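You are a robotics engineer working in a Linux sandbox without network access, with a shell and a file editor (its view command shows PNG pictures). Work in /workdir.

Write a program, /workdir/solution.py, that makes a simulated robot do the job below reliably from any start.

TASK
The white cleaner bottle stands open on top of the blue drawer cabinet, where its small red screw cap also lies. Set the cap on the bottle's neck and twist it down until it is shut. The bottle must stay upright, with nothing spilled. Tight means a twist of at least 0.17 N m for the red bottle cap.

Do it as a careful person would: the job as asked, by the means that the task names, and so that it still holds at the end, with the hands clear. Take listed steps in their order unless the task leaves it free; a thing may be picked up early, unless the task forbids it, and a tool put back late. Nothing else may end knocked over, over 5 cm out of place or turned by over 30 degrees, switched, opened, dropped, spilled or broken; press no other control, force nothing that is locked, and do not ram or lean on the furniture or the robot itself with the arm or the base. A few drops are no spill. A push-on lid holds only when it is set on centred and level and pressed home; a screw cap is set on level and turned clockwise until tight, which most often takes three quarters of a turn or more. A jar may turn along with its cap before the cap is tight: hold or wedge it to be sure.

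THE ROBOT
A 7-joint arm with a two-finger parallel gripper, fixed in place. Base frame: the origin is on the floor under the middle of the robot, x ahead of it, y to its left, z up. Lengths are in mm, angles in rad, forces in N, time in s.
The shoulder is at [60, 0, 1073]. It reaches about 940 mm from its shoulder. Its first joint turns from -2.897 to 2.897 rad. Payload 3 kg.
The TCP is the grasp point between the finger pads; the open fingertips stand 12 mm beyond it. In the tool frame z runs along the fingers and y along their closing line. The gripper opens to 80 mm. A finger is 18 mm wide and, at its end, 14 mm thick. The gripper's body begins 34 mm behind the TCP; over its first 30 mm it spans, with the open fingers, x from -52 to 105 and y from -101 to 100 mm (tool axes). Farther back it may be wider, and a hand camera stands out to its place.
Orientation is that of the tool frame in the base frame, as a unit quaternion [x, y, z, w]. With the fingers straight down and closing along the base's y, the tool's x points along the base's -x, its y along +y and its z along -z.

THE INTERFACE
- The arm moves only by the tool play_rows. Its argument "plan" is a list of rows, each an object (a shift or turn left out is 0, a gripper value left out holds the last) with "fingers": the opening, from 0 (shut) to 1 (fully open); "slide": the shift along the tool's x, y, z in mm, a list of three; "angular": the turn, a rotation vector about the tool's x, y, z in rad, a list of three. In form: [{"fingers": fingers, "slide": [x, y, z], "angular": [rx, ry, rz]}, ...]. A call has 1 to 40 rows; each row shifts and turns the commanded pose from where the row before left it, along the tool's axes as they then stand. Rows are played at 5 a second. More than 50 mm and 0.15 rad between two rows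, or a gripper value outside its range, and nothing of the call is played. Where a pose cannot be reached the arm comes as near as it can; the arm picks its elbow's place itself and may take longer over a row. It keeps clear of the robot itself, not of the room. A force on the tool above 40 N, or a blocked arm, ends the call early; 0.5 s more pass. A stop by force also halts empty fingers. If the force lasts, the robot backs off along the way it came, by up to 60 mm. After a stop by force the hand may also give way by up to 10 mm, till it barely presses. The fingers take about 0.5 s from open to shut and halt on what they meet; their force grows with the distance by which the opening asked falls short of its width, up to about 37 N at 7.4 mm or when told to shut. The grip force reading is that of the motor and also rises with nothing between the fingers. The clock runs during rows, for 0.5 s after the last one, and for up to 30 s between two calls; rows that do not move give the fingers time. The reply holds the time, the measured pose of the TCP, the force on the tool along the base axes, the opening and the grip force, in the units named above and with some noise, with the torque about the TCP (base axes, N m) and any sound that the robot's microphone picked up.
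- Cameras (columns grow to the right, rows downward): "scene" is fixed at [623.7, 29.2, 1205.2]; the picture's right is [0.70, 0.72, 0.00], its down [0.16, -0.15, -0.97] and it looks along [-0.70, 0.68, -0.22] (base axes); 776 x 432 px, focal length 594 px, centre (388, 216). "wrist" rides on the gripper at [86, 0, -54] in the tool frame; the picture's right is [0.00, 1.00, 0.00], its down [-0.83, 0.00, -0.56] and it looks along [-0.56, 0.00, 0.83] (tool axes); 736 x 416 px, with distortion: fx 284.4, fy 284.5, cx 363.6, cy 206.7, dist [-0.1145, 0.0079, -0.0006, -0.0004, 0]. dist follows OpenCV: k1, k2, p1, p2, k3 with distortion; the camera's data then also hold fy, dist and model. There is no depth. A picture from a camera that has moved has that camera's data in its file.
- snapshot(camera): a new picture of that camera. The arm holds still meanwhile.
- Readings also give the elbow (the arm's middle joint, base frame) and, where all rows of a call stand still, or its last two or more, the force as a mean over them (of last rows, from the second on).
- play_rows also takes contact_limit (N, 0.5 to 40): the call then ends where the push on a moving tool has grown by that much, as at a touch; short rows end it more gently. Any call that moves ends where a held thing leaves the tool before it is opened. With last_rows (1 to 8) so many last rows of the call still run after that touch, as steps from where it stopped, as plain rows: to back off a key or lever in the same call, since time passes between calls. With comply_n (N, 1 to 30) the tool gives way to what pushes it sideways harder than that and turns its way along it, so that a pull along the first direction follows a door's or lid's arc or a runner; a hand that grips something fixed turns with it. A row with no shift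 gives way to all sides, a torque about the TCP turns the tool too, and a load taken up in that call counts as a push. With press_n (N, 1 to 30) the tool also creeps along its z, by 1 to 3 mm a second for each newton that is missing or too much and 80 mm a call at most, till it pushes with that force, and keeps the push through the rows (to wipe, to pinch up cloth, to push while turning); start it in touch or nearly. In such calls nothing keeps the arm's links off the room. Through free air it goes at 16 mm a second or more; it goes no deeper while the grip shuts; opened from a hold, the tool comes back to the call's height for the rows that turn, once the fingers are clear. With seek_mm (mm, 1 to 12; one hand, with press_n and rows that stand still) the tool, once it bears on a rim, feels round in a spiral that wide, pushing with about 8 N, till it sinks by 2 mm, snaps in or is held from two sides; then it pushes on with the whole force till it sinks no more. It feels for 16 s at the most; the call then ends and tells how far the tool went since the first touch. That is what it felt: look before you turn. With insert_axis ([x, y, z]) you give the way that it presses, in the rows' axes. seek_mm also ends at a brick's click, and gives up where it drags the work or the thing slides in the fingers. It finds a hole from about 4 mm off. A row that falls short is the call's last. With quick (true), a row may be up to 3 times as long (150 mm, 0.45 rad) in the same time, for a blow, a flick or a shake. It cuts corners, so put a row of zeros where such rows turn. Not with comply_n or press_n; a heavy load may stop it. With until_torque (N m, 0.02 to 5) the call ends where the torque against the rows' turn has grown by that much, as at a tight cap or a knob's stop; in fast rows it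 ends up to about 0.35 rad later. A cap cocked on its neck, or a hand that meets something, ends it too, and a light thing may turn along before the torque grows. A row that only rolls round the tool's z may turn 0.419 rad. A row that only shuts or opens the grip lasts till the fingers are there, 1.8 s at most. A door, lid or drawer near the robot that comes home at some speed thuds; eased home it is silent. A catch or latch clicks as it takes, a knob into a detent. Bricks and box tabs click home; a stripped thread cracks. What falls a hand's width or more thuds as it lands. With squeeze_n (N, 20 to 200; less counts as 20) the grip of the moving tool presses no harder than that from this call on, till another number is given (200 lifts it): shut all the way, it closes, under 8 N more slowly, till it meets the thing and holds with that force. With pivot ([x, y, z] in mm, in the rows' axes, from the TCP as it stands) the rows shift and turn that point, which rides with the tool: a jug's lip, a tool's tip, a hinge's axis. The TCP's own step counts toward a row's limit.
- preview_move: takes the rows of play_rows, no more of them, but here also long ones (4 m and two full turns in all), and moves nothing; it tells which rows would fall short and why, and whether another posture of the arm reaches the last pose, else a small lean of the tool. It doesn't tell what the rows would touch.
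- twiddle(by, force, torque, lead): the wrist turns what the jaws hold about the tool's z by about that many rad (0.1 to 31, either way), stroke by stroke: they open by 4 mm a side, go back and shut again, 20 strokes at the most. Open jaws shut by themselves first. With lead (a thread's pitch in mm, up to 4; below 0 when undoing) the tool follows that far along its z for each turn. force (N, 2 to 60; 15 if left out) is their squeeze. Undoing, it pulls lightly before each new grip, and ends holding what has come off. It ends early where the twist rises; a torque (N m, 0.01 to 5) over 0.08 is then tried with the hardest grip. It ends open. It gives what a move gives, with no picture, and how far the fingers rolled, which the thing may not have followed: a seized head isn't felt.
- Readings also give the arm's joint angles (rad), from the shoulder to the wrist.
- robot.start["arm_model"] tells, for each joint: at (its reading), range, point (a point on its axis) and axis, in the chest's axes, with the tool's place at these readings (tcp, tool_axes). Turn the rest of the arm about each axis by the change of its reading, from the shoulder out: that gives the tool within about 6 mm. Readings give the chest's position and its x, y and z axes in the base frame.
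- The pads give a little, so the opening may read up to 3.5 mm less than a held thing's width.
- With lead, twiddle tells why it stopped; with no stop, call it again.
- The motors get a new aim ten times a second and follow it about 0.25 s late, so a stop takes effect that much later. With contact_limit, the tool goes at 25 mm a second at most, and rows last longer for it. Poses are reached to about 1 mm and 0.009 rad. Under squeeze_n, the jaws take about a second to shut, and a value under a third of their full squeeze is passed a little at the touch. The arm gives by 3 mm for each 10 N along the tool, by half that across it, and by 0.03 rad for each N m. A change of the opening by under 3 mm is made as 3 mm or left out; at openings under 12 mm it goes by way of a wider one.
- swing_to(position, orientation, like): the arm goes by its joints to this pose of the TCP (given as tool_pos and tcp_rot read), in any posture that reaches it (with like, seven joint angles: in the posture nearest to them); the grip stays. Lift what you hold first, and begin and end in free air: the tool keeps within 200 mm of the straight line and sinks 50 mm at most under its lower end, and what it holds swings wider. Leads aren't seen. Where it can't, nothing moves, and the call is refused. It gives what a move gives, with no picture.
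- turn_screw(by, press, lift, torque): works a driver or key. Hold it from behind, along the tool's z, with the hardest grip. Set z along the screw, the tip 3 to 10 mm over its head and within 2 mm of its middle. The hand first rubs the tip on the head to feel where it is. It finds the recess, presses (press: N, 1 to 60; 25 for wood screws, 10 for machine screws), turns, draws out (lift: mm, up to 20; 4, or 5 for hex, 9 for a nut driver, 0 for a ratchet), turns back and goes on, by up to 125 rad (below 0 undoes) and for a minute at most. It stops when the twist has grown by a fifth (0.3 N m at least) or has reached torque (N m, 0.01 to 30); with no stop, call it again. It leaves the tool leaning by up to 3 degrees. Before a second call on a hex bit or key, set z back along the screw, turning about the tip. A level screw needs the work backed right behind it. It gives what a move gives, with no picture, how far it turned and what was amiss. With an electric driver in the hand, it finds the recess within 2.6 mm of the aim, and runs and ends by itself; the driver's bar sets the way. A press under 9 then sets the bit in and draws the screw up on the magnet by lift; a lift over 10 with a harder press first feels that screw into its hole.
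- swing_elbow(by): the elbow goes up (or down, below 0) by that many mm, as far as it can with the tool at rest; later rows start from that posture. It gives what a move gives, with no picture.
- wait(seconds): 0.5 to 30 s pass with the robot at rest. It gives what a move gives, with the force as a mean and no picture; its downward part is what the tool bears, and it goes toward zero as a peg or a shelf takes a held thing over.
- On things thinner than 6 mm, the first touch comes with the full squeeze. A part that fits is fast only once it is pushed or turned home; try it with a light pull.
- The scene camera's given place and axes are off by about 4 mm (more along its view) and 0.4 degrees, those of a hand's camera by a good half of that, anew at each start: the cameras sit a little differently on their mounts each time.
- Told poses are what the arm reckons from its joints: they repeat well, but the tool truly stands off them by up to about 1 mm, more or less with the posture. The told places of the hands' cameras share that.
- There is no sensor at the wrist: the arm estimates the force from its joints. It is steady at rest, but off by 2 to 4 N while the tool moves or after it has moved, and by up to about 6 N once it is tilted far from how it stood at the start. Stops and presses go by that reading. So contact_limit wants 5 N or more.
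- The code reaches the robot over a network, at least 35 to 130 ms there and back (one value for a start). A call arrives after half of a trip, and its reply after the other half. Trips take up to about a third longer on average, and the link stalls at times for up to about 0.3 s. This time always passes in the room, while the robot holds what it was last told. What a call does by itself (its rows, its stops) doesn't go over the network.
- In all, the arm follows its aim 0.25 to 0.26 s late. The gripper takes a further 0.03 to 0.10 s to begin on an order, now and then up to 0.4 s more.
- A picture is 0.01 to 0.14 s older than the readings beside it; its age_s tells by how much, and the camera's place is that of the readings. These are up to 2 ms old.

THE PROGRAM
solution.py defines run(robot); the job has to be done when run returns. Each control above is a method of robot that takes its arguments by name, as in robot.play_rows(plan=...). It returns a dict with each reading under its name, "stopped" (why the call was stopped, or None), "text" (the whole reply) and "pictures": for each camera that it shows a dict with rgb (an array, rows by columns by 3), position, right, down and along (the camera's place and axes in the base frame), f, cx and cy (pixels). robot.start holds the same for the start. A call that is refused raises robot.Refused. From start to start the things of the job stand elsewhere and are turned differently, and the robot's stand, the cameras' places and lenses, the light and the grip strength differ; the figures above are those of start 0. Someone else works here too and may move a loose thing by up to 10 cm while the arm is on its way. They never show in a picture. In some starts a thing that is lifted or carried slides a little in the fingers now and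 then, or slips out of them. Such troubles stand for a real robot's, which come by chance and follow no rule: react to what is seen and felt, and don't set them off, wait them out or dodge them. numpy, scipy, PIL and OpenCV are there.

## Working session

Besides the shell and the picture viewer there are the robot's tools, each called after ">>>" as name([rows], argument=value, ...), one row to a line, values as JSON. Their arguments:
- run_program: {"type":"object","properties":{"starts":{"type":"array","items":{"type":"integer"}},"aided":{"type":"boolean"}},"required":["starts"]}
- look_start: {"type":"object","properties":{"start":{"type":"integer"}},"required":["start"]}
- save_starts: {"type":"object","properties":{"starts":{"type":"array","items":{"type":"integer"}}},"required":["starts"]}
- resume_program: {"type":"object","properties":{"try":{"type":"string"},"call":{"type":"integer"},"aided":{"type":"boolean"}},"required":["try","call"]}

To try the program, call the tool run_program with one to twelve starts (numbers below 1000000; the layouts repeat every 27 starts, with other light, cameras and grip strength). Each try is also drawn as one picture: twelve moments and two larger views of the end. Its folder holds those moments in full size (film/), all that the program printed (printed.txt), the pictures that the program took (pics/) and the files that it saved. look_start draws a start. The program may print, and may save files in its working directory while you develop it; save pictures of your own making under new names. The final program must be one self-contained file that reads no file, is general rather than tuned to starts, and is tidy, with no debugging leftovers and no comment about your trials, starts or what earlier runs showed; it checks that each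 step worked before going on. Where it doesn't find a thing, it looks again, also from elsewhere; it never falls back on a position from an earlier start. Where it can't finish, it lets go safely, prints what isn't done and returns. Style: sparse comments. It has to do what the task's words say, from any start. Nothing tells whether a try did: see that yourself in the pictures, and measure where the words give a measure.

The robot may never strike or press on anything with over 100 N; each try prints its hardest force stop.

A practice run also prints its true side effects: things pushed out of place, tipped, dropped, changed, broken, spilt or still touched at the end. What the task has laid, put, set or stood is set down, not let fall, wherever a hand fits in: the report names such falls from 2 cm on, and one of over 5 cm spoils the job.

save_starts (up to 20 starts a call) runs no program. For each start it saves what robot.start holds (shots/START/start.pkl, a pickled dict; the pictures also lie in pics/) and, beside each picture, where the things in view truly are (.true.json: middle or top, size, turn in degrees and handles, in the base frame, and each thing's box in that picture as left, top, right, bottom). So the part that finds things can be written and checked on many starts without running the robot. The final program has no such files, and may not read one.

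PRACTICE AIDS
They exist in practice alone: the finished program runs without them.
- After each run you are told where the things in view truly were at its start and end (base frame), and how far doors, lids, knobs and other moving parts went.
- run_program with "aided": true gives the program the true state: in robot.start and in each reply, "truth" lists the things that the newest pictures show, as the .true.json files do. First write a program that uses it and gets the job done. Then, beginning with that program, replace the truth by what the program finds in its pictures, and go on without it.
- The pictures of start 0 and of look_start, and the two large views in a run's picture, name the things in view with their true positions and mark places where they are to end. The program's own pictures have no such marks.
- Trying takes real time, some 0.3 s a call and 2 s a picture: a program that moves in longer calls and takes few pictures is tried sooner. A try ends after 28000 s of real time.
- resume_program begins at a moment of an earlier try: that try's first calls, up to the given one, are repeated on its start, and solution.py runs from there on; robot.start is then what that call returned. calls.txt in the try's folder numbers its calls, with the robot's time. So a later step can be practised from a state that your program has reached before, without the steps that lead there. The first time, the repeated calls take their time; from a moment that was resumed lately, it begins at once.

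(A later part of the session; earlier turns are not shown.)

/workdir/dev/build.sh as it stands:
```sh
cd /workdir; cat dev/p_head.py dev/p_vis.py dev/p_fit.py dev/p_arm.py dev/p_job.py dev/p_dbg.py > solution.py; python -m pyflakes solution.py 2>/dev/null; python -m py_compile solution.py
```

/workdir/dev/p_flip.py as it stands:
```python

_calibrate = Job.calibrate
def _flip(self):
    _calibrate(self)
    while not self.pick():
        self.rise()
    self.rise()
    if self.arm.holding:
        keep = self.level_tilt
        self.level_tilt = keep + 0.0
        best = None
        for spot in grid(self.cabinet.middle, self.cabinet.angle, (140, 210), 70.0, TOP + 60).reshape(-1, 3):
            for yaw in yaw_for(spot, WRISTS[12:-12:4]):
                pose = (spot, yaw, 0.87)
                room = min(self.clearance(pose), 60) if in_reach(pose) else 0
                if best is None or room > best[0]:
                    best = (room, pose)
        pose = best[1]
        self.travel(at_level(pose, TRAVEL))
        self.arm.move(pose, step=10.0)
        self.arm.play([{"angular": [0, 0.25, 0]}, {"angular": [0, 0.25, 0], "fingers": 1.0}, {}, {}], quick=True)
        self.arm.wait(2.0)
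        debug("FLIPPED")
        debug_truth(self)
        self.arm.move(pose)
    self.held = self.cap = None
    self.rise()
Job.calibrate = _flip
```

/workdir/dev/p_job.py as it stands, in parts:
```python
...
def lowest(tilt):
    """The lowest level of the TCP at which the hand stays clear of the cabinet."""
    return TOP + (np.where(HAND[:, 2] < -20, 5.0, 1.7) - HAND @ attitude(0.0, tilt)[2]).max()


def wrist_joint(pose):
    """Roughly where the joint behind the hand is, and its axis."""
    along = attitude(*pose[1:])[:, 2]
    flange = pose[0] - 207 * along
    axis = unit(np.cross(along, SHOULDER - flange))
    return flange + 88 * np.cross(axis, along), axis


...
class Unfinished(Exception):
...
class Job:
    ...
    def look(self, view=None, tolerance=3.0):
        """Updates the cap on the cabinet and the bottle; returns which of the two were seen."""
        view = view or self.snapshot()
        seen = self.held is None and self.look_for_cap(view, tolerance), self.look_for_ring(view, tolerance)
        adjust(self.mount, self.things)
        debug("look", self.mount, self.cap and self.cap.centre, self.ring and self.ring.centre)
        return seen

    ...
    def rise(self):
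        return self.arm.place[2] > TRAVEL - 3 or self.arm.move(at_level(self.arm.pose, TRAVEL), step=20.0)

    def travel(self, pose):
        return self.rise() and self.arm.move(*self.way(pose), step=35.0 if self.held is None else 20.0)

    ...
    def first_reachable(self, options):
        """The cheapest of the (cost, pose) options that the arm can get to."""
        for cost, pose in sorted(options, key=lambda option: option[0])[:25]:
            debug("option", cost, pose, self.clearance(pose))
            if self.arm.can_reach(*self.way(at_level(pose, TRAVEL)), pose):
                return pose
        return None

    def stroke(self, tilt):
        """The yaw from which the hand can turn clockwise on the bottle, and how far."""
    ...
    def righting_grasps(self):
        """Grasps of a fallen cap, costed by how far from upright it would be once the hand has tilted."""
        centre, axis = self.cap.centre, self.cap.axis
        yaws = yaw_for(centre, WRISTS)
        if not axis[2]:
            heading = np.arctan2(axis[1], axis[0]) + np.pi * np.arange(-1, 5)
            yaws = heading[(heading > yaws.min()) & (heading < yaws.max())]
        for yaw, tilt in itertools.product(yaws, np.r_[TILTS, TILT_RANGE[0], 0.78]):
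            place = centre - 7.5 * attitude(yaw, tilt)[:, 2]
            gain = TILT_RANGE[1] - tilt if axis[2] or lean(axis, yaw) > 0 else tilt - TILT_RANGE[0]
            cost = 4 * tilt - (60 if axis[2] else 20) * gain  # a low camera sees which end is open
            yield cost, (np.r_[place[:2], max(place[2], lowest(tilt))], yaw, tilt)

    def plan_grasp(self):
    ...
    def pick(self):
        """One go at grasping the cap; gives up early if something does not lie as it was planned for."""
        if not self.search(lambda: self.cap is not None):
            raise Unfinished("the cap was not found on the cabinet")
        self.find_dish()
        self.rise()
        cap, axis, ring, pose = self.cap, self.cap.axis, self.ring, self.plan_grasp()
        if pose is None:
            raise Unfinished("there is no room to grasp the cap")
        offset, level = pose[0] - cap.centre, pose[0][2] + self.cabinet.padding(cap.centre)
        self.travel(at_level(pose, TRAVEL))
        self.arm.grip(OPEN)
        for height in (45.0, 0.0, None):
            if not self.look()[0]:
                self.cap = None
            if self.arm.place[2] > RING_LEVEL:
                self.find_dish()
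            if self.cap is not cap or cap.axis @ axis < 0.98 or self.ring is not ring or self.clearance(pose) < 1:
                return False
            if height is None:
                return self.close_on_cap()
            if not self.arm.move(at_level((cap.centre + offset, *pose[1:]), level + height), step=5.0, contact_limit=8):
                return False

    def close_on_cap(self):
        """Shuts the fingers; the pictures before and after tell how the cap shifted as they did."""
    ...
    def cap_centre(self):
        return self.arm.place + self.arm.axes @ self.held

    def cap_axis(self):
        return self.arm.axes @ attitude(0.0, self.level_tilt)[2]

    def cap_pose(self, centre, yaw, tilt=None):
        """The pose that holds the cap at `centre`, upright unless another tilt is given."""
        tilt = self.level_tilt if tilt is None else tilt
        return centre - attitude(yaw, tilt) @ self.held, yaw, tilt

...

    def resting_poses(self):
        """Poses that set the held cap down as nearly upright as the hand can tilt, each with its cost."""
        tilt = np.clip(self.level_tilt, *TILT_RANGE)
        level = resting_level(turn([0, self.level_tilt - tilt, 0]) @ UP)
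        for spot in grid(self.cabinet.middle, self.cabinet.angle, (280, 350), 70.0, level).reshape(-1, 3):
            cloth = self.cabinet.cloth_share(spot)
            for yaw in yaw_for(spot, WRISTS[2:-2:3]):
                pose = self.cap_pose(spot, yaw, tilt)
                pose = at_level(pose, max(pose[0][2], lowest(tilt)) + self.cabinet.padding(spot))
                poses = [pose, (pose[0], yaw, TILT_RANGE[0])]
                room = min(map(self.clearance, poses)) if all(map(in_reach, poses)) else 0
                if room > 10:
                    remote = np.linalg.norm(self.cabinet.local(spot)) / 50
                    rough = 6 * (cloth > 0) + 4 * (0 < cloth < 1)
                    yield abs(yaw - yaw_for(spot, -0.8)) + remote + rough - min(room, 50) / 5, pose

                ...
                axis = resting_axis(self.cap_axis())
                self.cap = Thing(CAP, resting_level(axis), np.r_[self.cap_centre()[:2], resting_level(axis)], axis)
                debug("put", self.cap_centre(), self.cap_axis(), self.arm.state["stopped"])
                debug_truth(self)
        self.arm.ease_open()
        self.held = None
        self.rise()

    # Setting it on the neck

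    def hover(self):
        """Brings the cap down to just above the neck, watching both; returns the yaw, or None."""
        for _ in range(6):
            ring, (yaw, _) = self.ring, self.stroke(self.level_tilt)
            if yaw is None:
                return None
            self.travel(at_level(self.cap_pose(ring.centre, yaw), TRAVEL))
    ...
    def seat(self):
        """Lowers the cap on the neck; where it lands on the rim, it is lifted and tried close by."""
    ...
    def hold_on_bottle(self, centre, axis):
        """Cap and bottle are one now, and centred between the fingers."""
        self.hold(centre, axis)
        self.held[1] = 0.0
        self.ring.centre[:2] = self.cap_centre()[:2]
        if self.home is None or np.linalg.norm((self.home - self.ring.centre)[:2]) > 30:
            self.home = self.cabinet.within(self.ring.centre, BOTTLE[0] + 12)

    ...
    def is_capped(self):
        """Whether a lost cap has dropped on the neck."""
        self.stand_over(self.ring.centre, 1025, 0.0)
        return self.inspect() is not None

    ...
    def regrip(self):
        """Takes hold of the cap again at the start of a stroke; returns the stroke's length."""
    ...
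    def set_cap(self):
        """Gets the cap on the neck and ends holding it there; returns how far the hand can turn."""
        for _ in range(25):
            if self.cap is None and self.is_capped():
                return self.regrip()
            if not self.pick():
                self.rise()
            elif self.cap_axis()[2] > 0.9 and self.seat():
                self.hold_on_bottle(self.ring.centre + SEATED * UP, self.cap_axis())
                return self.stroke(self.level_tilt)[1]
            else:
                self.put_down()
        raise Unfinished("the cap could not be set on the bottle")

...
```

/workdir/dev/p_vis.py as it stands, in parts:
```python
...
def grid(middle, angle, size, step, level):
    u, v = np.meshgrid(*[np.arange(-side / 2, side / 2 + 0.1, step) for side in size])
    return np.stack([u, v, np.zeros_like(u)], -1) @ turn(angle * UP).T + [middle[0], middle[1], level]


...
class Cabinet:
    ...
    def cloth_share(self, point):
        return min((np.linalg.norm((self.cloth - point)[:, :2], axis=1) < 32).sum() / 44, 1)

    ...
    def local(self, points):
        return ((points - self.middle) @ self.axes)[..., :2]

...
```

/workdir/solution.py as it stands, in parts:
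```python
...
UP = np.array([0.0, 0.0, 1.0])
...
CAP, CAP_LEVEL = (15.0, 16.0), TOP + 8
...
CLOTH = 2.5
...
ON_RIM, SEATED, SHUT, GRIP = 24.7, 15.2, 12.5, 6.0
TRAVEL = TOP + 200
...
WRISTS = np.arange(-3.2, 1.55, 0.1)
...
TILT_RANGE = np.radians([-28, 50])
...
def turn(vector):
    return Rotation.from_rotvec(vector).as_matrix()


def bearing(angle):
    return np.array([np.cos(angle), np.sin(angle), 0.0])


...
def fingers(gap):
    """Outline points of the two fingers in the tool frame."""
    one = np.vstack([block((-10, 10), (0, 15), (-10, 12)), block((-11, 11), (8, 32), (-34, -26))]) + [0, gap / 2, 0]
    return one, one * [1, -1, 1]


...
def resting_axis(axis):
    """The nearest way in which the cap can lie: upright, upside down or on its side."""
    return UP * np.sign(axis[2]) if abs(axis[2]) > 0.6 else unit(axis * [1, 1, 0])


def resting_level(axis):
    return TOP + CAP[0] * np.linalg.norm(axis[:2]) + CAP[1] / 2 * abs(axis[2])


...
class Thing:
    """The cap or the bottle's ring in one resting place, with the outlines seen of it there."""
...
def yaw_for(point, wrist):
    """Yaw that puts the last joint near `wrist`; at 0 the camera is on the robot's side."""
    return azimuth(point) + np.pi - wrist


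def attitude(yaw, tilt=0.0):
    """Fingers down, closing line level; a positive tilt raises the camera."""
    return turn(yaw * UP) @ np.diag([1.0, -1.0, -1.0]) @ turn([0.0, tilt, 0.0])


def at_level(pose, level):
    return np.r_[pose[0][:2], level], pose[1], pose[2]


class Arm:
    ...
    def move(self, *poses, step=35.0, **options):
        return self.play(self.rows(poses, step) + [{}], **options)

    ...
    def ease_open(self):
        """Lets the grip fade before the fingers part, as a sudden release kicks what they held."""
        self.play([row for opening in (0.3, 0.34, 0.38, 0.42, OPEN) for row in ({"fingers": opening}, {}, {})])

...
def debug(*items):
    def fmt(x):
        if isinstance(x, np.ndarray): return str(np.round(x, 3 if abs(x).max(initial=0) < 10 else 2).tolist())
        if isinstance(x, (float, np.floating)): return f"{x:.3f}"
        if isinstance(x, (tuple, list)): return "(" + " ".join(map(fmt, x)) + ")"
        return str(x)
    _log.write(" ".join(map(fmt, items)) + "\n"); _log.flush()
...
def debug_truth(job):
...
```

```bash
cd /workdir; cat dev/p_vis.py dev/p_fit.py
```

```text
class View:
    """A white-balanced picture. `mount` corrects the told camera pose: a shift and a turn in its axes."""

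    def __init__(self, picture, mount):
        self.mount = mount
        self.focal = np.array([picture["f"], picture.get("fy", picture["f"])], float)
        self.middle = np.array([picture["cx"], picture["cy"]], float)
        self.dist = np.asarray(picture.get("dist", np.zeros(5)), float)
        self.told_place = np.asarray(picture["position"], float)
        axes = np.column_stack([picture["right"], picture["down"], picture["along"]])
        self.told_axes = Rotation.from_matrix(axes).as_matrix()
        rgb = np.array(picture["rgb"], np.float32)
        pixels = rgb[::4, ::4].reshape(-1, 3)
        rgb *= 200.0 / np.median(pixels[pixels.min(1) >= np.percentile(pixels.min(1), 65)], 0)
        self.light = np.log(rgb.max(2) + 10)
        self.red = rgb[..., 0] - rgb[..., 1:].mean(2) - np.maximum(rgb[..., 1] - rgb[..., 2], 0)
        self.blue = rgb[..., 2] - rgb[..., 0]
        self.hidden = np.zeros(self.red.shape, np.uint8)

    def pose(self, mount=None):
        mount = self.mount if mount is None else mount
        return self.told_place + self.told_axes @ mount[:3], self.told_axes @ turn(mount[3:])

    def warp(self, xy):
        k1, k2, p1, p2, k3 = self.dist
        x, y = xy[..., 0], xy[..., 1]
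        r2 = x * x + y * y
        gain = 1 + r2 * (k1 + r2 * (k2 + r2 * k3))
        return np.stack([x * gain + 2 * p1 * x * y + p2 * (r2 + 2 * x * x),
                         y * gain + p1 * (r2 + 2 * y * y) + 2 * p2 * x * y], -1)

    def project(self, points):
        place, axes = self.pose()
        local = (points - place) @ axes
        xy = local[..., :2] / np.maximum(local[..., 2:], 1e-3)
        return self.middle + self.focal * self.warp(xy / np.maximum(np.linalg.norm(xy, axis=-1, keepdims=True) / 2, 1))

    def rays(self, pixels):
        seen = (pixels - self.middle) / self.focal
        xy = seen.copy()
        for _ in range(25):
            xy = np.clip(xy + seen - self.warp(xy), -2, 2)
        return np.concatenate([xy, np.ones_like(xy[..., :1])], -1)

    def mask(self, points, border):
        """The part of the picture that a convex thing covers."""
        hull = cv2.convexHull(self.project(points).round().astype(np.int32))
        covered = cv2.fillConvexPoly(np.zeros_like(self.hidden), hull, 1)
        return cv2.polylines(covered, [hull], True, 1, 2 * border)

    def sample(self, image, pixels):
        """Values at the pixels; NaN outside the picture and behind the fingers."""
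        image = np.where(self.hidden, np.nan, image)
        return ndimage.map_coordinates(image, [pixels[..., 1], pixels[..., 0]], order=1, cval=np.nan)


def grid(middle, angle, size, step, level):
    u, v = np.meshgrid(*[np.arange(-side / 2, side / 2 + 0.1, step) for side in size])
    return np.stack([u, v, np.zeros_like(u)], -1) @ turn(angle * UP).T + [middle[0], middle[1], level]


def mean_seen(layers):
    layers = np.array(layers)
    return np.nansum(layers, 0) / np.maximum(np.isfinite(layers).sum(0), 1)


class Cabinet:
    """The cabinet's top, fitted as a bright rectangle round `inside`; the cloth marks its front."""

    def __init__(self, views, inside):
        step = 4.0
        points = grid(inside, 0.0, (1500, 1500), step, TOP)
        slopes = mean_seen([np.gradient(ndimage.gaussian_filter(view.sample(view.light, view.project(points)), 1.0))
                            for view in views]).astype(np.float32)
        slopes /= np.maximum(np.hypot(*slopes), 0.012)
        count = len(points)
        half_u, half_v = (CABINET / 2 / step).round().astype(int)
        centre = count // 2
        window = np.s_[centre - half_v:centre + half_v, centre - half_u:centre + half_u]
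        self.score = -np.inf
        for degrees in range(180):
            matrix = cv2.getRotationMatrix2D((centre, centre), degrees, 1.0)
            along_y, along_x = (cv2.warpAffine(slope, matrix, (count, count)) for slope in slopes)
            cos, sin = matrix[0, :2]
            along_u, along_v = cos * along_x + sin * along_y, cos * along_y - sin * along_x
            sides = cv2.blur(along_u * abs(along_u), (3, 2 * half_v))
            ends = cv2.blur(along_v * abs(along_v), (2 * half_u, 3))
            score = (np.roll(sides, half_u, 1) - np.roll(sides, -half_u, 1)
                     + np.roll(ends, half_v, 0) - np.roll(ends, -half_v, 0))[window] / 4
            if score.max() > self.score:
                row, column = np.unravel_index(score.argmax(), score.shape)
                self.score, self.angle = score.max(), np.radians(degrees)
                self.middle = points[centre, centre] + turn(self.angle * UP) @ [column - half_u, row - half_v, 0] * step
        top = grid(self.middle, self.angle, CABINET - 40, 8.0, TOP)
        cloth = mean_seen([view.sample(view.blue, view.project(top)) > 40 for view in views])
        if cloth[len(top) // 2:].sum() > cloth[:len(top) // 2].sum():
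            self.angle += np.pi
        self.axes = turn(self.angle * UP)
        self.cloth = top[cloth > 0.5]

    def cloth_share(self, point):
        return min((np.linalg.norm((self.cloth - point)[:, :2], axis=1) < 32).sum() / 44, 1)

    def padding(self, point):
        return CLOTH if self.cloth_share(point) else 0.0

    def local(self, points):
        return ((points - self.middle) @ self.axes)[..., :2]

    def housing_distance(self, points):
        outside = (self.local(points) - HOUSING) * [1, -1]
        return np.linalg.norm(np.maximum(outside, 0), axis=-1) + np.minimum(outside.max(-1), 0)

    def holds(self, points, margin=0.0):
        return (abs(self.local(points)) <= CABINET / 2 - margin).all(-1)

    def within(self, point, margin):
        """The nearest point that keeps a margin from the edges."""
        local = self.local(point)
        return point + self.axes[:, :2] @ (np.clip(local, margin - CABINET / 2, CABINET / 2 - margin) - local)

    def spot(self, views, images, level, bands, step, margin):
        """Where on a level a round pattern of (inner, outer, weight) bands fits best, and how well."""
        points = grid(self.middle, self.angle, CABINET + 60, step, level)
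        reach = int(bands[-1][1] / step) + 1
        radius = np.hypot(*np.mgrid[-reach:reach + 1, -reach:reach + 1]) * step
        scores = []
        for view, image in zip(views, images):
            layer = view.sample(image, view.project(points)).astype(np.float32)
            seen, values = np.isfinite(layer).astype(np.float32), np.nan_to_num(layer)
            scores.append(np.zeros_like(values))
            for inner, outer, weight in bands:
                kernel = ((radius >= inner) & (radius <= outer)).astype(np.float32)
                share, total = (cv2.filter2D(part, -1, kernel / kernel.sum()) for part in (seen, values))
                scores[-1] += np.where(share > 0.5, weight * total / np.maximum(share, 0.5), np.nan)
        score = np.where(self.holds(points, margin), mean_seen(scores), 0)
        return points.reshape(-1, 3)[score.argmax()], score.max()

    def spot_cap(self, views, level=CAP_LEVEL):
        images = [np.clip(view.red, 0, 80) for view in views]
        return self.spot(views, images, level, [(0, 14, 1), (26, 34, -1)], 2.0, -5)

    def spot_ring(self, views, cap):
        images = [np.clip(view.red, 0, 50) for view in views]
        if cap is not None:
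            images = [np.where(view.mask(rims(cap, UP, CAP), 5), np.nan, image) for view, image in zip(views, images)]
        return self.spot(views, images, RING_LEVEL, [(0, 7, -1), (11, 17, 1), (22, 28, -1)], 2.0, 0)

    def spot_dish(self, views):
        """Seeks a dark disc on the top, then again round that place, as its rim may stand over the edge."""
        area = grid(self.middle, self.angle, CABINET - 10, 20.0, TOP).reshape(-1, 3)
        levels = [np.nanpercentile(np.append(view.sample(view.light, view.project(area)), 0), 60) for view in views]
        shades = [np.clip(level - view.light, 0.1, 0.5) for level, view in zip(levels, views)]
        for _ in range(2):
            images = [np.where(view.mask(area, 0), shade, np.nan) for view, shade in zip(views, shades)]
            centre, score = self.spot(views, images, TOP + DISH[1], [(0, 44, 1), (50, 62, -1)], 4.0, 30)
            area = circle(centre, UP, 115)
        return centre, score


def rims(centre, axis, size):
    return np.vstack([circle(centre + side * size[1] / 2 * axis, axis, size[0]) for side in (-1, 1)])


def cap_guesses(view):
    """Red patches that could be the cap lying on the cabinet, each with a measure of doubt."""
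    red = cv2.GaussianBlur(view.red, (0, 0), 0.7)
    labels, _ = ndimage.label(red > 14, np.ones((3, 3)))
    for index, box in enumerate(ndimage.find_objects(labels), 1):
        patch = np.where(labels[box] == index, red[box], 0)
        pixels = np.argwhere(patch > max(14, 0.3 * patch.max()))[:, ::-1] + [box[1].start, box[0].start]
        if len(pixels) < 8 or patch.max() < 45:
            continue
        ray = view.told_axes @ view.rays(pixels.mean(0))
        centre = view.told_place + ray * (CAP_LEVEL - view.told_place[2]) / min(ray[2], -1e-3)
        if np.linalg.norm((centre - SHOULDER)[:2]) < 950:
            expected = cv2.contourArea(outline(view, centre, UP, CAP)[0].astype(np.float32))
            solid = len(pixels) / (cv2.contourArea(cv2.convexHull(pixels.astype(np.float32))) + 1)
            wrong_size = abs(np.log(len(pixels) / (1.15 * expected + 1)))
            yield wrong_size + 2 * max(0.95 - solid, 0) + (patch.max() < 80), centre


def outline(view, centre, axis, size, count=72):
    """Pixels along a cylinder's outline, their outward normals, and how far each faces its foot."""
    hull = cv2.convexHull(view.project(rims(centre, axis, size)).astype(np.float32))[:, 0].astype(float)
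    hull = np.vstack([hull, hull[:1]])
    length = np.r_[0, np.cumsum(np.linalg.norm(np.diff(hull, axis=0), axis=1))]
    at = np.linspace(0, length[-1], count, endpoint=False)
    points = np.column_stack([np.interp(at, length, hull[:, i]) for i in (0, 1)])
    along = np.roll(points, -1, 0) - np.roll(points, 1, 0) + 1e-9
    normals = unit(np.column_stack([along[:, 1], -along[:, 0]]))
    normals *= 1 if np.sum(normals * (points - points.mean(0))) > 0 else -1
    return points, normals, normals @ unit(view.project(centre - axis) - view.project(centre) + 1e-9)


def best_shift(view, points, normals, reach):
    """The shift that lays an outline on the border of a red patch."""
    shifts = np.mgrid[-reach:reach + 1, -reach:reach + 1].reshape(2, -1).T
    inner, outer = (view.sample(np.clip(view.red, 0, 60), points + side * normals + shifts[:, None])
                    for side in (-1.5, 1.5))
    return shifts[np.nansum(inner - outer, 1).argmax()]


def red_edges(view, points, normals, reach):
    """Normals, in camera axes, of the planes that touch a red patch near the given outline."""
    steps = np.arange(-reach - 2, reach + 2.01, 0.25)
    profile = view.sample(view.red, points[:, None] + steps[:, None] * normals[:, None])
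    fall = -4 * ndimage.gaussian_filter1d(np.nan_to_num(profile), 3.0, axis=1, order=1)
    fall[:, :8] = fall[:, -8:] = 0
    peak, strength = fall.argmax(1), fall.max(1)
    weight = np.clip(fall - strength[:, None] / 2, 0, None) * (abs(np.arange(len(steps)) - peak[:, None]) <= 8)
    found = points + normals * ((weight * steps).sum(1) / (weight.sum(1) + 1e-9))[:, None]
    good = (strength > 4) & np.isfinite(profile).all(1) & (abs(steps[peak]) < reach)
    found, normals = found[good], normals[good]
    planes = unit(np.cross(view.rays(found + normals[:, ::-1] * [-1, 1]), view.rays(found)))
    return planes * np.sign(np.sum(planes * view.rays(found + 3 * normals), 1))[:, None]


def misfit(view, planes, centre, axis, size, border=None, mount=None):
    """How far a cylinder sticks out beyond each plane, less the even border that blur adds."""
    place, axes = view.pose(mount)
    normals = planes @ axes.T
    lean = np.minimum(abs(normals @ axis), 1)
    offsets = normals @ (centre - place) + size[0] * np.sqrt(1 - lean ** 2) + size[1] / 2 * lean
    return offsets - (offsets.mean() if border is None else border)


Fit = collections.namedtuple("Fit", "centre axis planes border error")


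def trace(view, centre, axis, size, shifts, turns=(), reach=12, facing=(-1.1, 1.1), border=None, limit=1.0):
    """Fits a red cylinder's outline, or returns None. `shifts` and `turns` are its likely departures."""
    shifts, turns = np.reshape(shifts, (-1, 3)), np.reshape(turns, (-1, 3))

    def model(values):
        return centre + values[:len(shifts)] @ shifts, turn(values[len(shifts):] @ turns) @ axis

    values, inset = np.zeros(len(shifts) + len(turns)), 0.0
    pixel = np.linalg.norm(centre - view.told_place) / view.focal[0]
    for width in (5.0, 3.0, 2.5):
        points, normals, faces = outline(view, *model(values), size)
        used = (faces > facing[0]) & (faces < facing[1])
        points, normals = points[used] - inset * normals[used], normals[used]
        planes = red_edges(view, points + best_shift(view, points, normals, reach), normals, width)
        if len(planes) < max(0.22 * len(points), 8):
            return None
        values = least_squares(lambda v: np.r_[misfit(view, planes, *model(v), size, border), 0.4 * v],
                               values, loss="soft_l1", f_scale=0.2).x
        offsets = misfit(view, planes, *model(values), size, 0.0) / pixel
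        reach, inset = 0, offsets.mean()
    error = np.percentile(abs(offsets - inset), 75) + max(abs(inset) - 1.5 - 0.7 / pixel, 0)
    return Fit(*model(values), planes, inset * pixel, error) if error < limit else None


def trace_ring(view, centre, reach=12):
    return trace(view, centre, UP, RING, SIDEWAYS, reach=reach, facing=(-0.15, 1.1))


def trace_cap(view, centre, axis):
    """Fits the cap as it stands or lies on its side; on the cloth it may lean a little."""
    for turns in ([], 0.1 * np.eye(3)[:2]) if axis[2] else ([UP, 0.3 * np.cross(UP, axis)],):
        fit = trace(view, centre, axis, CAP, SIDEWAYS, turns)
        if fit and len(fit.planes) >= 40 and abs(fit.axis[2] - axis[2]) < (0.05 if axis[2] else 0.45):
            return fit if axis[2] else fit._replace(axis=resting_axis(fit.axis))
    return None


def resting_axis(axis):
    """The nearest way in which the cap can lie: upright, upside down or on its side."""
    return UP * np.sign(axis[2]) if abs(axis[2]) > 0.6 else unit(axis * [1, 1, 0])


def resting_level(axis):
    return TOP + CAP[0] * np.linalg.norm(axis[:2]) + CAP[1] / 2 * abs(axis[2])


def trace_loose_cap(view, guess, hint):
    """Fits the cap however it lies; of its two ends, the one towards `hint` is taken as its top."""
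    fits = [trace_cap(view, np.r_[guess[:2], CAP_LEVEL], UP)]
    if not fits[0] or fits[0].error > 0.3 or len(fits[0].planes) < 60:
        fits += [trace_cap(view, np.r_[guess[:2], TOP + CAP[0]], bearing(angle)) for angle in np.arange(0, np.pi, 0.4)]
    fit = min(filter(None, fits), default=None,
              key=lambda fit: fit.error + abs(fit.border) / 2 - len(fit.planes) / 72 + 0.15 * (not fit.axis[2]))
    return fit and fit._replace(axis=-fit.axis if fit.axis @ hint < -0.5 else fit.axis)


def top_end(view, centre, axis):
    """The cap's axis, pointing to its closed end; the open end looks dark inside a bright rim."""
    sight = view.told_place - centre
    near = axis * np.sign(axis @ sight)
    pixels = view.project(np.array([circle(centre + CAP[1] / 2 * near, near, radius) for radius in (8.0, 13.8)]))
    red, light = view.sample(view.red, pixels), view.sample(view.light, pixels)
    seen = np.isfinite(red).all(0)
    debug("hollow", view.focal[0] * CAP[0] * (near @ sight) / (sight @ sight), near, seen.mean(), np.median(red[0] / red[1]), np.median(light[0] - light[1]))
    if seen.mean() < 0.4 or view.focal[0] * CAP[0] * (near @ sight) / (sight @ sight) < 8:
        return axis
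    darker = (red[0] < 0.92 * red[1]) & (light[0] < light[1])
    return -near if darker[seen].mean() > 0.5 else near


class Thing:
    """The cap or the bottle's ring in one resting place, with the outlines seen of it there."""

    def __init__(self, size, level, centre, axis):
        self.size, self.level, self.centre, self.axis = size, level, centre, axis
        self.sightings = []


def adjust(mount, things):
    """Refines the hand camera's mount and the places of the things from all their outlines."""
    def residuals(values):
        parts = [values[:3] / 2.5, values[3:6] / 0.005]
        for thing, centre in zip(things, values[6:].reshape(-1, 3)):
            parts.append([centre[2] - thing.level])
            for view, fit in thing.sightings:
                noise = 0.0015 * np.linalg.norm(thing.centre - view.told_place)
                offsets = misfit(view, fit.planes, centre, fit.axis, thing.size, mount=values[:6])
                parts.append(np.arcsinh(offsets / noise) * np.sqrt(8 / len(offsets)))
        return np.concatenate(parts)

    values = least_squares(residuals, np.concatenate([mount] + [thing.centre for thing in things]),
                           x_scale="jac", max_nfev=25).x
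    mount[:] = values[:6]
    for thing, centre in zip(things, values[6:].reshape(-1, 3)):
        thing.centre = centre
```

>>> resume_program(try="041_start348", call=63, aided=true)

```text
start 348: the program ran to its end; ended at 141 s after 25 calls; force stops 0; side effects: solvent/cap is still touched; picture: runs/043_start348/film.png
truly, at the start (base frame, mm): cleaner bottle middle [337.0, 383.0, 874.0], turned -168.0 degrees; steel dish middle [293.0, 477.0, 825.0], turned -135.0 degrees; red bottle cap middle [308.0, 633.0, 808.0], turned -135.0 degrees
truly, at the end (base frame, mm): cleaner bottle middle [337.0, 383.0, 874.0], turned -168.0 degrees; red bottle cap middle [353.0, 641.0, 815.0], turned 61.0 degrees; steel dish middle [293.0, 477.0, 825.0], turned -135.0 degrees; blue wiping cloth middle [205.0, 796.0, 801.0], its own corners [[207.0, 972.0, 801.0], [35.0, 806.0, 802.0], [201.0, 630.0, 801.0], [373.0, 796.0, 801.0]], 100% lying open
truly, parts that move: top cabinet drawer slides from 0 (shut) to 420 (open) mm: 0 at the start, 0 to 0 on the way, 0 at the end; middle cabinet drawer slides from 0 (shut) to 420 (open) mm: 0 at the start, 0 to 0 on the way, 0 at the end
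above [345.8, 644.9, 846.0] 0.88 -1.1 28.3 [([356.0, 639.0, 838.0], 102)]
down [345.9, 644.9, 823.9] 0.87 1.1 28.3 [([356.0, 639.0, 816.0], 102)]
0.3 [345.9, 644.9, 823.9] 0.87 0.8 28.6 [([356.0, 639.0, 816.0], 102)]
0.34 [345.9, 644.9, 823.9] 0.87 0.7 28.8 [([356.0, 639.0, 816.0], 102)]
0.38 [345.9, 644.9, 823.9] 0.87 0.7 30.7 [([353.0, 642.0, 815.0], 90)]
0.42 [345.9, 644.9, 823.9] 0.87 0.7 33.6 [([354.0, 642.0, 815.0], 90)]
0.6 [345.9, 644.9, 823.9] 0.87 0.7 47.8 [([354.0, 642.0, 815.0], 90)]
wait [345.9, 644.9, 823.9] 0.87 0.7 47.8 [([354.0, 642.0, 815.0], 90)]
mid [352.5, 641.0, 821.7] 0.26 0.5 47.8 [([354.0, 642.0, 815.0], 90)]
back [357.1, 639.0, 821.5] -0.49 1.0 47.8 [([354.0, 642.0, 815.0], 90)]
grip [357.2, 639.1, 821.6] -0.49 0.5 28.8 [([353.0, 641.0, 815.0], 90)]
```

```bash
cd /workdir; cat dev/x_cloth.py dev/x_top.py; ls runs | tail -20; for d in runs/042*; do echo $d; cat $d/printed.txt | head -40; done; cat dev/p_neck.py dev/p_weak.py dev/sum.py dev/show.sh
```

```text
def run(robot):
    job = Job(robot); arm = job.arm
    def show(tag):
        out = []
        for cam in ("wrist", "scene"):
            r = robot.snapshot(camera=cam)
            out += [t for t in r["truth"] if "cloth" in t["name"]]
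        print(tag, arm.state["tool_pos"], arm.state["wrist_force"], out[0] if out else None)
    arm.wait(0.5); show("held")
    arm.move(at_level(arm.pose, arm.place[2] + 30), step=20.0); show("up30")
    arm.move(at_level(arm.pose, 1000), step=20.0); show("up")
    pose = (np.array([307.51, 493.92, 824.49]), 5.133, 0.873)
    arm.move(at_level(pose, 1000), step=20.0); show("over")
    arm.move(at_level(pose, 849.5), step=5.0, contact_limit=8); show("above")
    arm.move(at_level(pose, 820.5), step=2.0, contact_limit=6); show("down")
    arm.ease_open(); show("open")
    arm.move(at_level(arm.pose, 1000), step=20.0); show("up")

def run(robot):
    job = Job(robot); arm = job.arm
    arm.wait(0.5)
    t = {x["name"]: x for x in robot.snapshot(camera="wrist")["truth"]}
    job.ring = Thing(RING, RING_LEVEL, np.r_[t["red bottle cap"]["centre"][:2], 931.0], UP)
    job.home = job.ring.centre.copy()
    _, yaw, tilt = arm.pose
    tilt = TILT_X
    tip = np.array([-9.0 * np.sign(tilt), 0, 12.0])
    job.level_tilt = tilt
    job.held = tip + 8 * attitude(0.0, tilt)[2] * -1
    arm.grip(GAP_X / 80)
    centre = job.ring.centre + SHUT * UP
    arm.settle(job.cap_pose(centre + 4 * UP, yaw))
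    job.free_load = arm.load
    arm.move(job.cap_pose(centre - 5 * UP, yaw), step=2.0, contact_limit=6)
    debug("touch", job.cap_centre() - job.ring.centre, arm.state["wrist_force"], arm.state["finger_gap"])
    debug_truth(job)
    for i in range(6):
        job.press(PRESS)
        job.feel_twist(0.3 if i < 3 else 0.15)
    job.press(job.free_load + 1)
    arm.move(at_level(arm.pose, arm.place[2] + 20), step=4.0)
    debug_truth(job)
038_start340
039_start333
040_start320
040_start330
040_start333
040_start341
040_start342
040_start343
040_start344
040_start345
041_start346
041_start347
041_start348
041_start349
041_start350
041_start351
041_start352
041_start353
042_start351
043_start348
runs/042_start351
held [325.3, 466.4, 819.9] [1.1, 2.0, 0.5] {'name': 'blue wiping cloth', 'centre': [196.0, 463.0, 801.0], 'corners': [[104.0, 604.0, 801.0], [48.0, 369.0, 801.0], [281.0, 316.0, 802.0], [337.0, 548.0, 801.0]], 'top_z': 805.0, 'own_corners': [[48.0, 369.0, 801.0], [281.0, 316.0, 802.0], [337.0, 548.0, 801.0], [104.0, 604.0, 801.0]], 'lies_open': 1.0}
up30 [325.3, 466.2, 849.3] [-1.4, 2.6, 1.7] {'name': 'blue wiping cloth', 'centre': [196.0, 463.0, 801.0], 'corners': [[104.0, 604.0, 801.0], [48.0, 369.0, 801.0], [281.0, 316.0, 802.0], [337.0, 548.0, 801.0]], 'top_z': 804.0, 'own_corners': [[48.0, 369.0, 801.0], [281.0, 316.0, 802.0], [337.0, 548.0, 801.0], [104.0, 604.0, 801.0]], 'lies_open': 1.0}
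up [325.5, 466.0, 1000.7] [2.0, 3.2, 0.6] {'name': 'blue wiping cloth', 'centre': [196.0, 463.0, 801.0], 'corners': [[104.0, 604.0, 801.0], [48.0, 369.0, 801.0], [281.0, 316.0, 802.0], [337.0, 548.0, 801.0]], 'top_z': 804.0, 'own_corners': [[48.0, 369.0, 801.0], [281.0, 316.0, 802.0], [337.0, 548.0, 801.0], [104.0, 604.0, 801.0]], 'lies_open': 1.0}
over [307.0, 495.3, 999.1] [0.9, -0.5, 0.4] {'name': 'blue wiping cloth', 'centre': [196.0, 463.0, 801.0], 'corners': [[104.0, 604.0, 801.0], [48.0, 369.0, 801.0], [281.0, 316.0, 802.0], [337.0, 548.0, 801.0]], 'top_z': 804.0, 'own_corners': [[48.0, 369.0, 801.0], [281.0, 316.0, 802.0], [337.0, 548.0, 801.0], [104.0, 604.0, 801.0]], 'lies_open': 1.0}
above [307.1, 494.2, 850.3] [-0.8, 0.8, 1.5] {'name': 'blue wiping cloth', 'centre': [196.0, 463.0, 801.0], 'corners': [[104.0, 604.0, 801.0], [48.0, 369.0, 801.0], [281.0, 316.0, 802.0], [337.0, 548.0, 801.0]], 'top_z': 804.0, 'own_corners': [[48.0, 369.0, 801.0], [281.0, 316.0, 802.0], [337.0, 548.0, 801.0], [104.0, 604.0, 801.0]], 'lies_open': 1.0}
down [307.1, 494.1, 822.3] [0.5, -0.4, 6.9] {'name': 'blue wiping cloth', 'centre': [194.0, 461.0, 802.0], 'corners': [[106.0, 603.0, 801.0], [46.0, 369.0, 801.0], [279.0, 315.0, 802.0], [332.0, 530.0, 801.0]], 'top_z': 814.0, 'own_corners': [[46.0, 369.0, 801.0], [279.0, 315.0, 802.0], [332.0, 530.0, 801.0], [106.0, 603.0, 801.0]], 'lies_open': 1.0}
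open [307.1, 494.3, 822.5] [1.1, 0.5, 2.4] {'name': 'blue wiping cloth', 'centre': [195.0, 461.0, 801.0], 'corners': [[106.0, 603.0, 801.0], [46.0, 369.0, 801.0], [279.0, 314.0, 802.0], [335.0, 537.0, 801.0]], 'top_z': 812.0, 'own_corners': [[46.0, 369.0, 801.0], [279.0, 314.0, 802.0], [335.0, 537.0, 801.0], [106.0, 603.0, 801.0]], 'lies_open': 1.0}
up [306.3, 493.8, 998.0] [-0.3, -0.6, 1.8] {'name': 'blue wiping cloth', 'centre': [195.0, 461.0, 801.0], 'corners': [[105.0, 604.0, 801.0], [46.0, 369.0, 801.0], [279.0, 313.0, 802.0], [337.0, 544.0, 801.0]], 'top_z': 804.0, 'own_corners': [[46.0, 369.0, 801.0], [279.0, 313.0, 802.0], [337.0, 544.0, 801.0], [105.0, 604.0, 801.0]], 'lies_open': 1.0}

_seat = Job.seat
def _drop(self):
    if hasattr(self, "_dropped"): return _seat(self)
    self._dropped = True
    if not _seat(self): return False
    self.arm.move(at_level(self.arm.pose, self.arm.place[2] + 6), step=2.0)
    self.arm.grip(OPEN)
    debug("DROPPED"); debug_truth(self)
    return False
Job.seat = _drop

_regrip = Job.regrip
def _weak(self):
    self._n = getattr(self, "_n", 0) + 1
    if self._n >= 2: self.weak_grip = True
    return _regrip(self)
Job.regrip = _weak
import sys,glob,re
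for d in sorted(glob.glob(f'/workdir/runs/{sys.argv[1]}_start*'),key=lambda d:int(d.split('start')[1])):
    try: L=open(d+'/debug.txt').read().split('\n')
    except Exception: print(d,'no log'); continue
    ev=[]; last={}
    for l in L:
        if l.startswith('PIC'):
            t=l.split()[1][:-4]
            for n,k in (('cleaner','B'),('red bot','C')):
                m=re.search(n+r' \((.*?)\) (\w+)',l)
                if m:
                    p=[float(x) for x in m.group(1).split()]
                    if k=='B' or p[2]<816:
                        if k in last and (sum((a-b)**2 for a,b in zip(p,last[k][0]))>64 or abs(int(m.group(2))-last[k][1])>30): ev.append(f'[{k}@{t}s>{p[0]:.0f},{p[1]:.0f} t{m.group(2)}]')
                        last[k]=(p,int(m.group(2)))
        elif l.startswith('held'): ev.append('G')
        elif l.startswith('put'): ev.append('P')
        elif l.startswith('NEW') and 'None' not in l: ev.append('new'+('C' if '16' in l[:28] else 'B'))
        elif l.startswith('SLIP'): ev.append('s')
        elif l.startswith('SWING'): ev.append('w')
        elif l.startswith('hold None') or l.startswith('hold False'): ev.append('LOST')
        elif l.startswith('touch'): ev.append('t%.0f'%float(re.findall(r'\[(.*?)\]',l)[1].split(',')[2]))
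        elif l.startswith('gauge'): ev.append('g'+'/'.join(x[:-1].replace('0.','.') for x in l.split()[1:3]))
        elif l.startswith('WEAK'): ev.append('WEAK')
        elif l.startswith('HOME'): ev.append('H')
        elif l.startswith('TRUE rel'): ev.append('(%.0f)'%float(l.split()[2])) if ev[-1][0]=='g' else None
        elif l.startswith('inspect'): ev.append('|' if not l.endswith('None') else '|?')
        elif l.startswith('STOP') and 'force on the tool changed' not in l: ev.append('STOP('+l[20:90].split(']')[1][:45]+')')
    print(d.split('/')[-1][4:],' '.join(ev),open(d+'/printed.txt').read().replace('The cap is on the bottle and tight, at about','OK').strip()[:200])
grep -v '^note\|^look' $1/debug.txt | sed 's/stopped in row \([0-9]*\): the force on the tool changed.*got/touch@\1/; s/\.000//g; s/(steel d ([^)]*) [0-9]*)//' | cut -c1-${2:-200}
```

```bash
cd /workdir; cp dev/p_job.py dev/p_job_v5.py; python - <<'E'
p='dev/p_job.py'; s=open(p).read()
def rep(a,b):
    global s
    assert s.count(a)==1,(a,s.count(a))
    s=s.replace(a,b)
rep('''def wrist_joint(pose):''','''def deep_grasp(centre, yaw, tilt):
    """The pose that takes a fallen cap near the fingertips, or as low as the hand can go."""
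    place = centre - 7.5 * attitude(yaw, tilt)[:, 2]
    return np.r_[place[:2], max(place[2], lowest(tilt))], yaw, tilt


def wrist_joint(pose):'''.replace('deep_grasp','tip_grasp'))
rep('''            place = centre - 7.5 * attitude(yaw, tilt)[:, 2]
            gain =''','''            gain =''')
rep('''            yield cost, (np.r_[place[:2], max(place[2], lowest(tilt))], yaw, tilt)
''','''            yield cost, tip_grasp(centre, yaw, tilt)
''')
a=s.index('    def resting_poses(self):'); b=s.index('    # Setting it on the neck')
s=s[:a]+'''    def cloth_margin(self, pose):
        """Extra height where the fingers or the low side of the tilted hand would come down on the cloth."""
        place, yaw, tilt = pose
        return 9.0 * any(self.cabinet.has_cloth(place - back * np.sin(tilt) * bearing(yaw)) for back in (0, 85))

    def resting_poses(self):
        """Poses that set the held cap down as nearly upright as the hand can tilt, each with its cost."""
        tilt = np.clip(self.level_tilt, *TILT_RANGE)
        level = resting_level(turn([0, self.level_tilt - tilt, 0]) @ UP)
        for spot in grid(self.cabinet.middle, self.cabinet.angle, (280, 350), 70.0, level).reshape(-1, 3):
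            for yaw in yaw_for(spot, WRISTS[2:-2:3]):
                pose = self.cap_pose(spot, yaw, tilt)
                margin = self.cloth_margin(pose)
                pose = at_level(pose, max(pose[0][2], lowest(tilt) + margin))
                poses = [pose, (pose[0], yaw, TILT_RANGE[0])]
                room = min(map(self.clearance, poses)) if all(map(in_reach, poses)) else 0
                if room > 10:
                    remote = np.linalg.norm(self.cabinet.local(spot)) / 50
                    yield abs(yaw - yaw_for(spot, -0.8)) + remote + 2 * margin - min(room, 50) / 5, pose

    def put_down(self):
        """Sets a held cap back on the cabinet and opens the fingers."""
        if self.arm.holding:
            self.rise()
            pose = self.first_reachable(self.resting_poses())
            if pose is None:
                raise Unfinished("there is no room to put the cap down")
            level, floor = pose[0][2], lowest(pose[2]) + self.cloth_margin(pose) - 1
            above = at_level(pose, level + 25)
            if self.travel(at_level(pose, TRAVEL)) and self.arm.move(above, step=5.0, contact_limit=8):
                self.arm.move(at_level(pose, max(level - 4, floor)), step=2.0, contact_limit=6)
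                axis = resting_axis(self.cap_axis())
                self.cap = Thing(CAP, resting_level(axis), np.r_[self.cap_centre()[:2], resting_level(axis)], axis)
                debug("put", self.cap_centre(), self.cap_axis(), self.arm.state["stopped"], self.cloth_margin(pose))
                debug_truth(self)
        self.arm.ease_open()
        self.held = None

    def roll_on(self):
        """Swings the open fingers round a cap just laid on its side, so that it cannot roll away, and grips anew."""
        laid, (_, yaw, tilt) = self.cap, self.arm.pose
        if laid is None or laid.axis[2] or tilt < 0:
            return
        centre, axis = laid.centre, laid.axis
        swing = [tip_grasp(centre, yaw, part) for part in np.linspace(tilt, TILT_RANGE[0], 12)[1:]]
        if self.arm.move(*swing, contact_limit=12) and self.look()[0]:
            debug("rolled", self.cap.centre - centre, self.cap.axis @ axis)
            if self.cap.axis @ axis > 0.95 and abs((self.cap.centre - centre) @ axis) < 6:
                self.close_on_cap()

'''+s[b:]
rep('''            if self.cap is None and self.is_capped():
                return self.regrip()
            if not self.pick():
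                self.rise()
            elif self.cap_axis()[2] > 0.9 and self.seat():
                self.hold_on_bottle(self.ring.centre + SEATED * UP, self.cap_axis())
                return self.stroke(self.level_tilt)[1]
            else:
                self.put_down()
''','''            if self.held is None and self.cap is None and self.is_capped():
                return self.regrip()
            if self.held is None and not self.pick():
                continue
            if self.cap_axis()[2] > 0.9 and self.seat():
                self.hold_on_bottle(self.ring.centre + SEATED * UP, self.cap_axis())
                return self.stroke(self.level_tilt)[1]
            self.put_down()
            self.roll_on()
''')
rep('''        offset, level = pose[0] - cap.centre, pose[0][2] + self.cabinet.padding(cap.centre)
''','''        offset, level = pose[0] - cap.centre, pose[0][2] + CLOTH * self.cabinet.has_cloth(cap.centre)
''')
open(p,'w').write(s)
p='dev/p_vis.py'; s=open(p).read()
rep('''    def cloth_share(self, point):
        return min((np.linalg.norm((self.cloth - point)[:, :2], axis=1) < 32).sum() / 44, 1)

    def padding(self, point):
        return CLOTH if self.cloth_share(point) else 0.0
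''','''    def has_cloth(self, point):
        return (np.linalg.norm((self.cloth - point)[:, :2], axis=1) < 32).any()
''')
open(p,'w').write(s)
E
grep -n "cloth_share\|padding" dev/p_*.py | grep -v _v; sh dev/build.sh; cat dev/p_flip.py >> solution.py
```

```text
(no output)
```

>>> run_program(starts=[346,347,348,349,350,351,352,353], aided=true)

```text
start 346: the program ran to its end; ended at 289 s after 166 calls; force stops 0; side effects: none; picture: runs/044_start346/film.png
truly, at the start (base frame, mm): cleaner bottle middle [59.0, 769.0, 874.0], turned -157.0 degrees; red bottle cap middle [115.0, 670.0, 808.0], turned 0.0 degrees; blue wiping cloth middle [292.0, 482.0, 801.0], its own corners [[166.0, 360.0, 801.0], [405.0, 355.0, 802.0], [412.0, 597.0, 801.0], [173.0, 601.0, 801.0]], 100% lying open; steel dish middle [235.0, 770.0, 825.0], turned 0.0 degrees; sponge middle [-90.0, 580.0, 736.0]
truly, at the end (base frame, mm): cleaner bottle middle [77.0, 768.0, 874.0], turned -172.0 degrees; red bottle cap middle [77.0, 768.0, 944.0], turned -122.0 degrees; steel dish middle [235.0, 770.0, 825.0], turned 0.0 degrees; tub lid middle [-90.0, 750.0, 776.0], turned 0.0 degrees; parts tub middle [-90.0, 750.0, 749.0], turned 0.0 degrees; label printer plug middle [-90.0, 925.0, 753.0], turned 0.0 degrees; sponge middle [-90.0, 580.0, 736.0]
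truly, parts that move: print button slides from 0 (shut) to 3 (open) mm: -0 at the start, -0 to -0 on the way, -0 at the end; label printer lid turns from 0 (shut) to 100 (open) degrees: -0 at the start, -0 to -0 on the way, -0 at the end
The cap is on the bottle and tight, at about 0.24 N m.

start 347: the program ran to its end; ended at 378 s after 209 calls; force stops 0; side effects: none; picture: runs/044_start347/film.png
truly, at the start (base frame, mm): cleaner bottle middle [317.0, 702.0, 874.0], turned 91.0 degrees; blue wiping cloth middle [342.0, 482.0, 801.0], its own corners [[216.0, 360.0, 801.0], [455.0, 355.0, 802.0], [462.0, 597.0, 801.0], [223.0, 601.0, 801.0]], 100% lying open
truly, at the end (base frame, mm): cleaner bottle middle [315.0, 700.0, 874.0], turned 67.0 degrees; red bottle cap middle [315.0, 700.0, 944.0], turned 173.0 degrees; steel dish middle [320.0, 856.0, 825.0], turned 0.0 degrees; blue wiping cloth middle [342.0, 482.0, 801.0], its own corners [[216.0, 360.0, 801.0], [455.0, 355.0, 802.0], [462.0, 597.0, 801.0], [223.0, 601.0, 801.0]], 100% lying open
truly, parts that move: top cabinet drawer slides from 0 (shut) to 420 (open) mm: 0 at the start, 0 to 0 on the way, 0 at the end
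The cap is on the bottle and tight, at about 0.26 N m.

start 348: the program ran to its end; ended at 516 s after 297 calls; force stops 1, the hardest at 40 N; side effects: none; picture: runs/044_start348/film.png
truly, at the start (base frame, mm): cleaner bottle middle [337.0, 383.0, 874.0], turned -168.0 degrees; steel dish middle [293.0, 477.0, 825.0], turned -135.0 degrees; red bottle cap middle [308.0, 633.0, 808.0], turned -135.0 degrees
truly, at the end (base frame, mm): cleaner bottle middle [331.0, 386.0, 874.0], turned 159.0 degrees; red bottle cap middle [331.0, 386.0, 944.0], turned 115.0 degrees; steel dish middle [293.0, 477.0, 825.0], turned -135.0 degrees
truly, parts that move: top cabinet drawer slides from 0 (shut) to 420 (open) mm: 0 at the start, 0 to 0 on the way, 0 at the end
The cap is on the bottle and tight, at about 0.22 N m.

start 349: the program ran to its end; ended at 609 s after 326 calls; force stops 1, the hardest at 40 N; side effects: none; picture: runs/044_start349/film.png
truly, at the start (base frame, mm): cleaner bottle middle [120.0, 721.0, 874.0], turned 154.0 degrees; blue wiping cloth middle [292.0, 482.0, 801.0], its own corners [[166.0, 360.0, 801.0], [405.0, 355.0, 802.0], [412.0, 597.0, 801.0], [173.0, 601.0, 801.0]], 100% lying open; red bottle cap middle [228.0, 670.0, 808.0], turned 0.0 degrees
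truly, at the end (base frame, mm): cleaner bottle middle [120.0, 720.0, 874.0], turned 116.0 degrees; red bottle cap middle [120.0, 720.0, 944.0], turned 110.0 degrees; steel dish middle [348.0, 770.0, 825.0], turned 0.0 degrees; tub lid middle [-90.0, 750.0, 776.0], turned 0.0 degrees; parts tub middle [-90.0, 750.0, 749.0], turned 0.0 degrees; blue wiping cloth middle [292.0, 482.0, 801.0], its own corners [[166.0, 360.0, 801.0], [405.0, 355.0, 802.0], [412.0, 597.0, 801.0], [173.0, 601.0, 801.0]], 100% lying open
The cap is on the bottle and tight, at about 0.23 N m.

start 350: the program ran to its end; ended at 419 s after 244 calls; force stops 0; side effects: none; picture: runs/044_start350/film.png
truly, at the start (base frame, mm): cleaner bottle middle [216.0, 797.0, 874.0], turned 1.0 degrees; sponge middle [-140.0, 630.0, 736.0]
truly, at the end (base frame, mm): cleaner bottle middle [211.0, 798.0, 874.0], turned -23.0 degrees; red bottle cap middle [211.0, 798.0, 944.0], turned 35.0 degrees; steel dish middle [319.0, 820.0, 825.0], turned 0.0 degrees; blue wiping cloth middle [234.0, 533.0, 801.0], its own corners [[114.0, 405.0, 801.0], [353.0, 411.0, 802.0], [350.0, 652.0, 801.0], [111.0, 647.0, 801.0]], 100% lying open
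truly, parts that move: top cabinet drawer slides from 0 (shut) to 420 (open) mm: 0 at the start, 0 to 0 on the way, 0 at the end
The cap is on the bottle and tight, at about 0.20 N m.

start 351: the program ran to its end; ended at 405 s after 216 calls; force stops 0; side effects: none; picture: runs/044_start351/film.png
truly, at the start (base frame, mm): cleaner bottle middle [71.0, 594.0, 874.0], turned -27.0 degrees; sponge middle [-140.0, 580.0, 736.0]
truly, at the end (base frame, mm): cleaner bottle middle [69.0, 595.0, 874.0], turned -61.0 degrees; red bottle cap middle [69.0, 595.0, 944.0], turned -88.0 degrees; blue wiping cloth middle [249.0, 484.0, 801.0], its own corners [[120.0, 366.0, 801.0], [359.0, 353.0, 802.0], [374.0, 594.0, 801.0], [135.0, 607.0, 801.0]], 100% lying open; tub lid middle [-140.0, 750.0, 776.0], turned 0.0 degrees; sponge middle [-140.0, 580.0, 736.0]
truly, parts that move: top cabinet drawer slides from 0 (shut) to 420 (open) mm: 0 at the start, 0 to 0 on the way, 0 at the end
The cap is on the bottle and tight, at about 0.20 N m.

start 352: the program ran to its end; ended at 589 s after 317 calls; force stops 0; side effects: none; picture: runs/044_start352/film.png
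truly, at the start (base frame, mm): cleaner bottle middle [45.0, 755.0, 874.0], turned -135.0 degrees; sponge middle [-140.0, 580.0, 736.0]
truly, at the end (base frame, mm): cleaner bottle middle [43.0, 753.0, 874.0], turned -176.0 degrees; red bottle cap middle [43.0, 753.0, 944.0], turned -121.0 degrees; steel dish middle [273.0, 770.0, 825.0], turned 0.0 degrees; tub lid middle [-140.0, 750.0, 776.0], turned 0.0 degrees; parts tub middle [-140.0, 750.0, 749.0], turned 0.0 degrees; label printer plug middle [-140.0, 925.0, 753.0], turned 0.0 degrees
truly, parts that move: print button slides from 0 (shut) to 3 (open) mm: -0 at the start, -0 to -0 on the way, -0 at the end
The cap is on the bottle and tight, at about 0.20 N m.

start 353: the program ran to its end; ended at 160 s after 81 calls; force stops 0; side effects: none; picture: runs/044_start353/film.png
truly, at the start (base frame, mm): cleaner bottle middle [203.0, 692.0, 874.0], turned -136.0 degrees
truly, at the end (base frame, mm): cleaner bottle middle [203.0, 692.0, 874.0], turned -136.0 degrees; red bottle cap middle [101.0, 491.0, 808.0], turned 54.0 degrees; blue wiping cloth middle [242.0, 482.0, 801.0], its own corners [[116.0, 360.0, 801.0], [355.0, 355.0, 802.0], [362.0, 597.0, 801.0], [123.0, 601.0, 801.0]], 100% lying open
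truly, parts that move: top cabinet drawer slides from 0 (shut) to 420 (open) mm: 0 at the start, 0 to 0 on the way, 0 at the end
Not done: there is no room to grasp the cap
```

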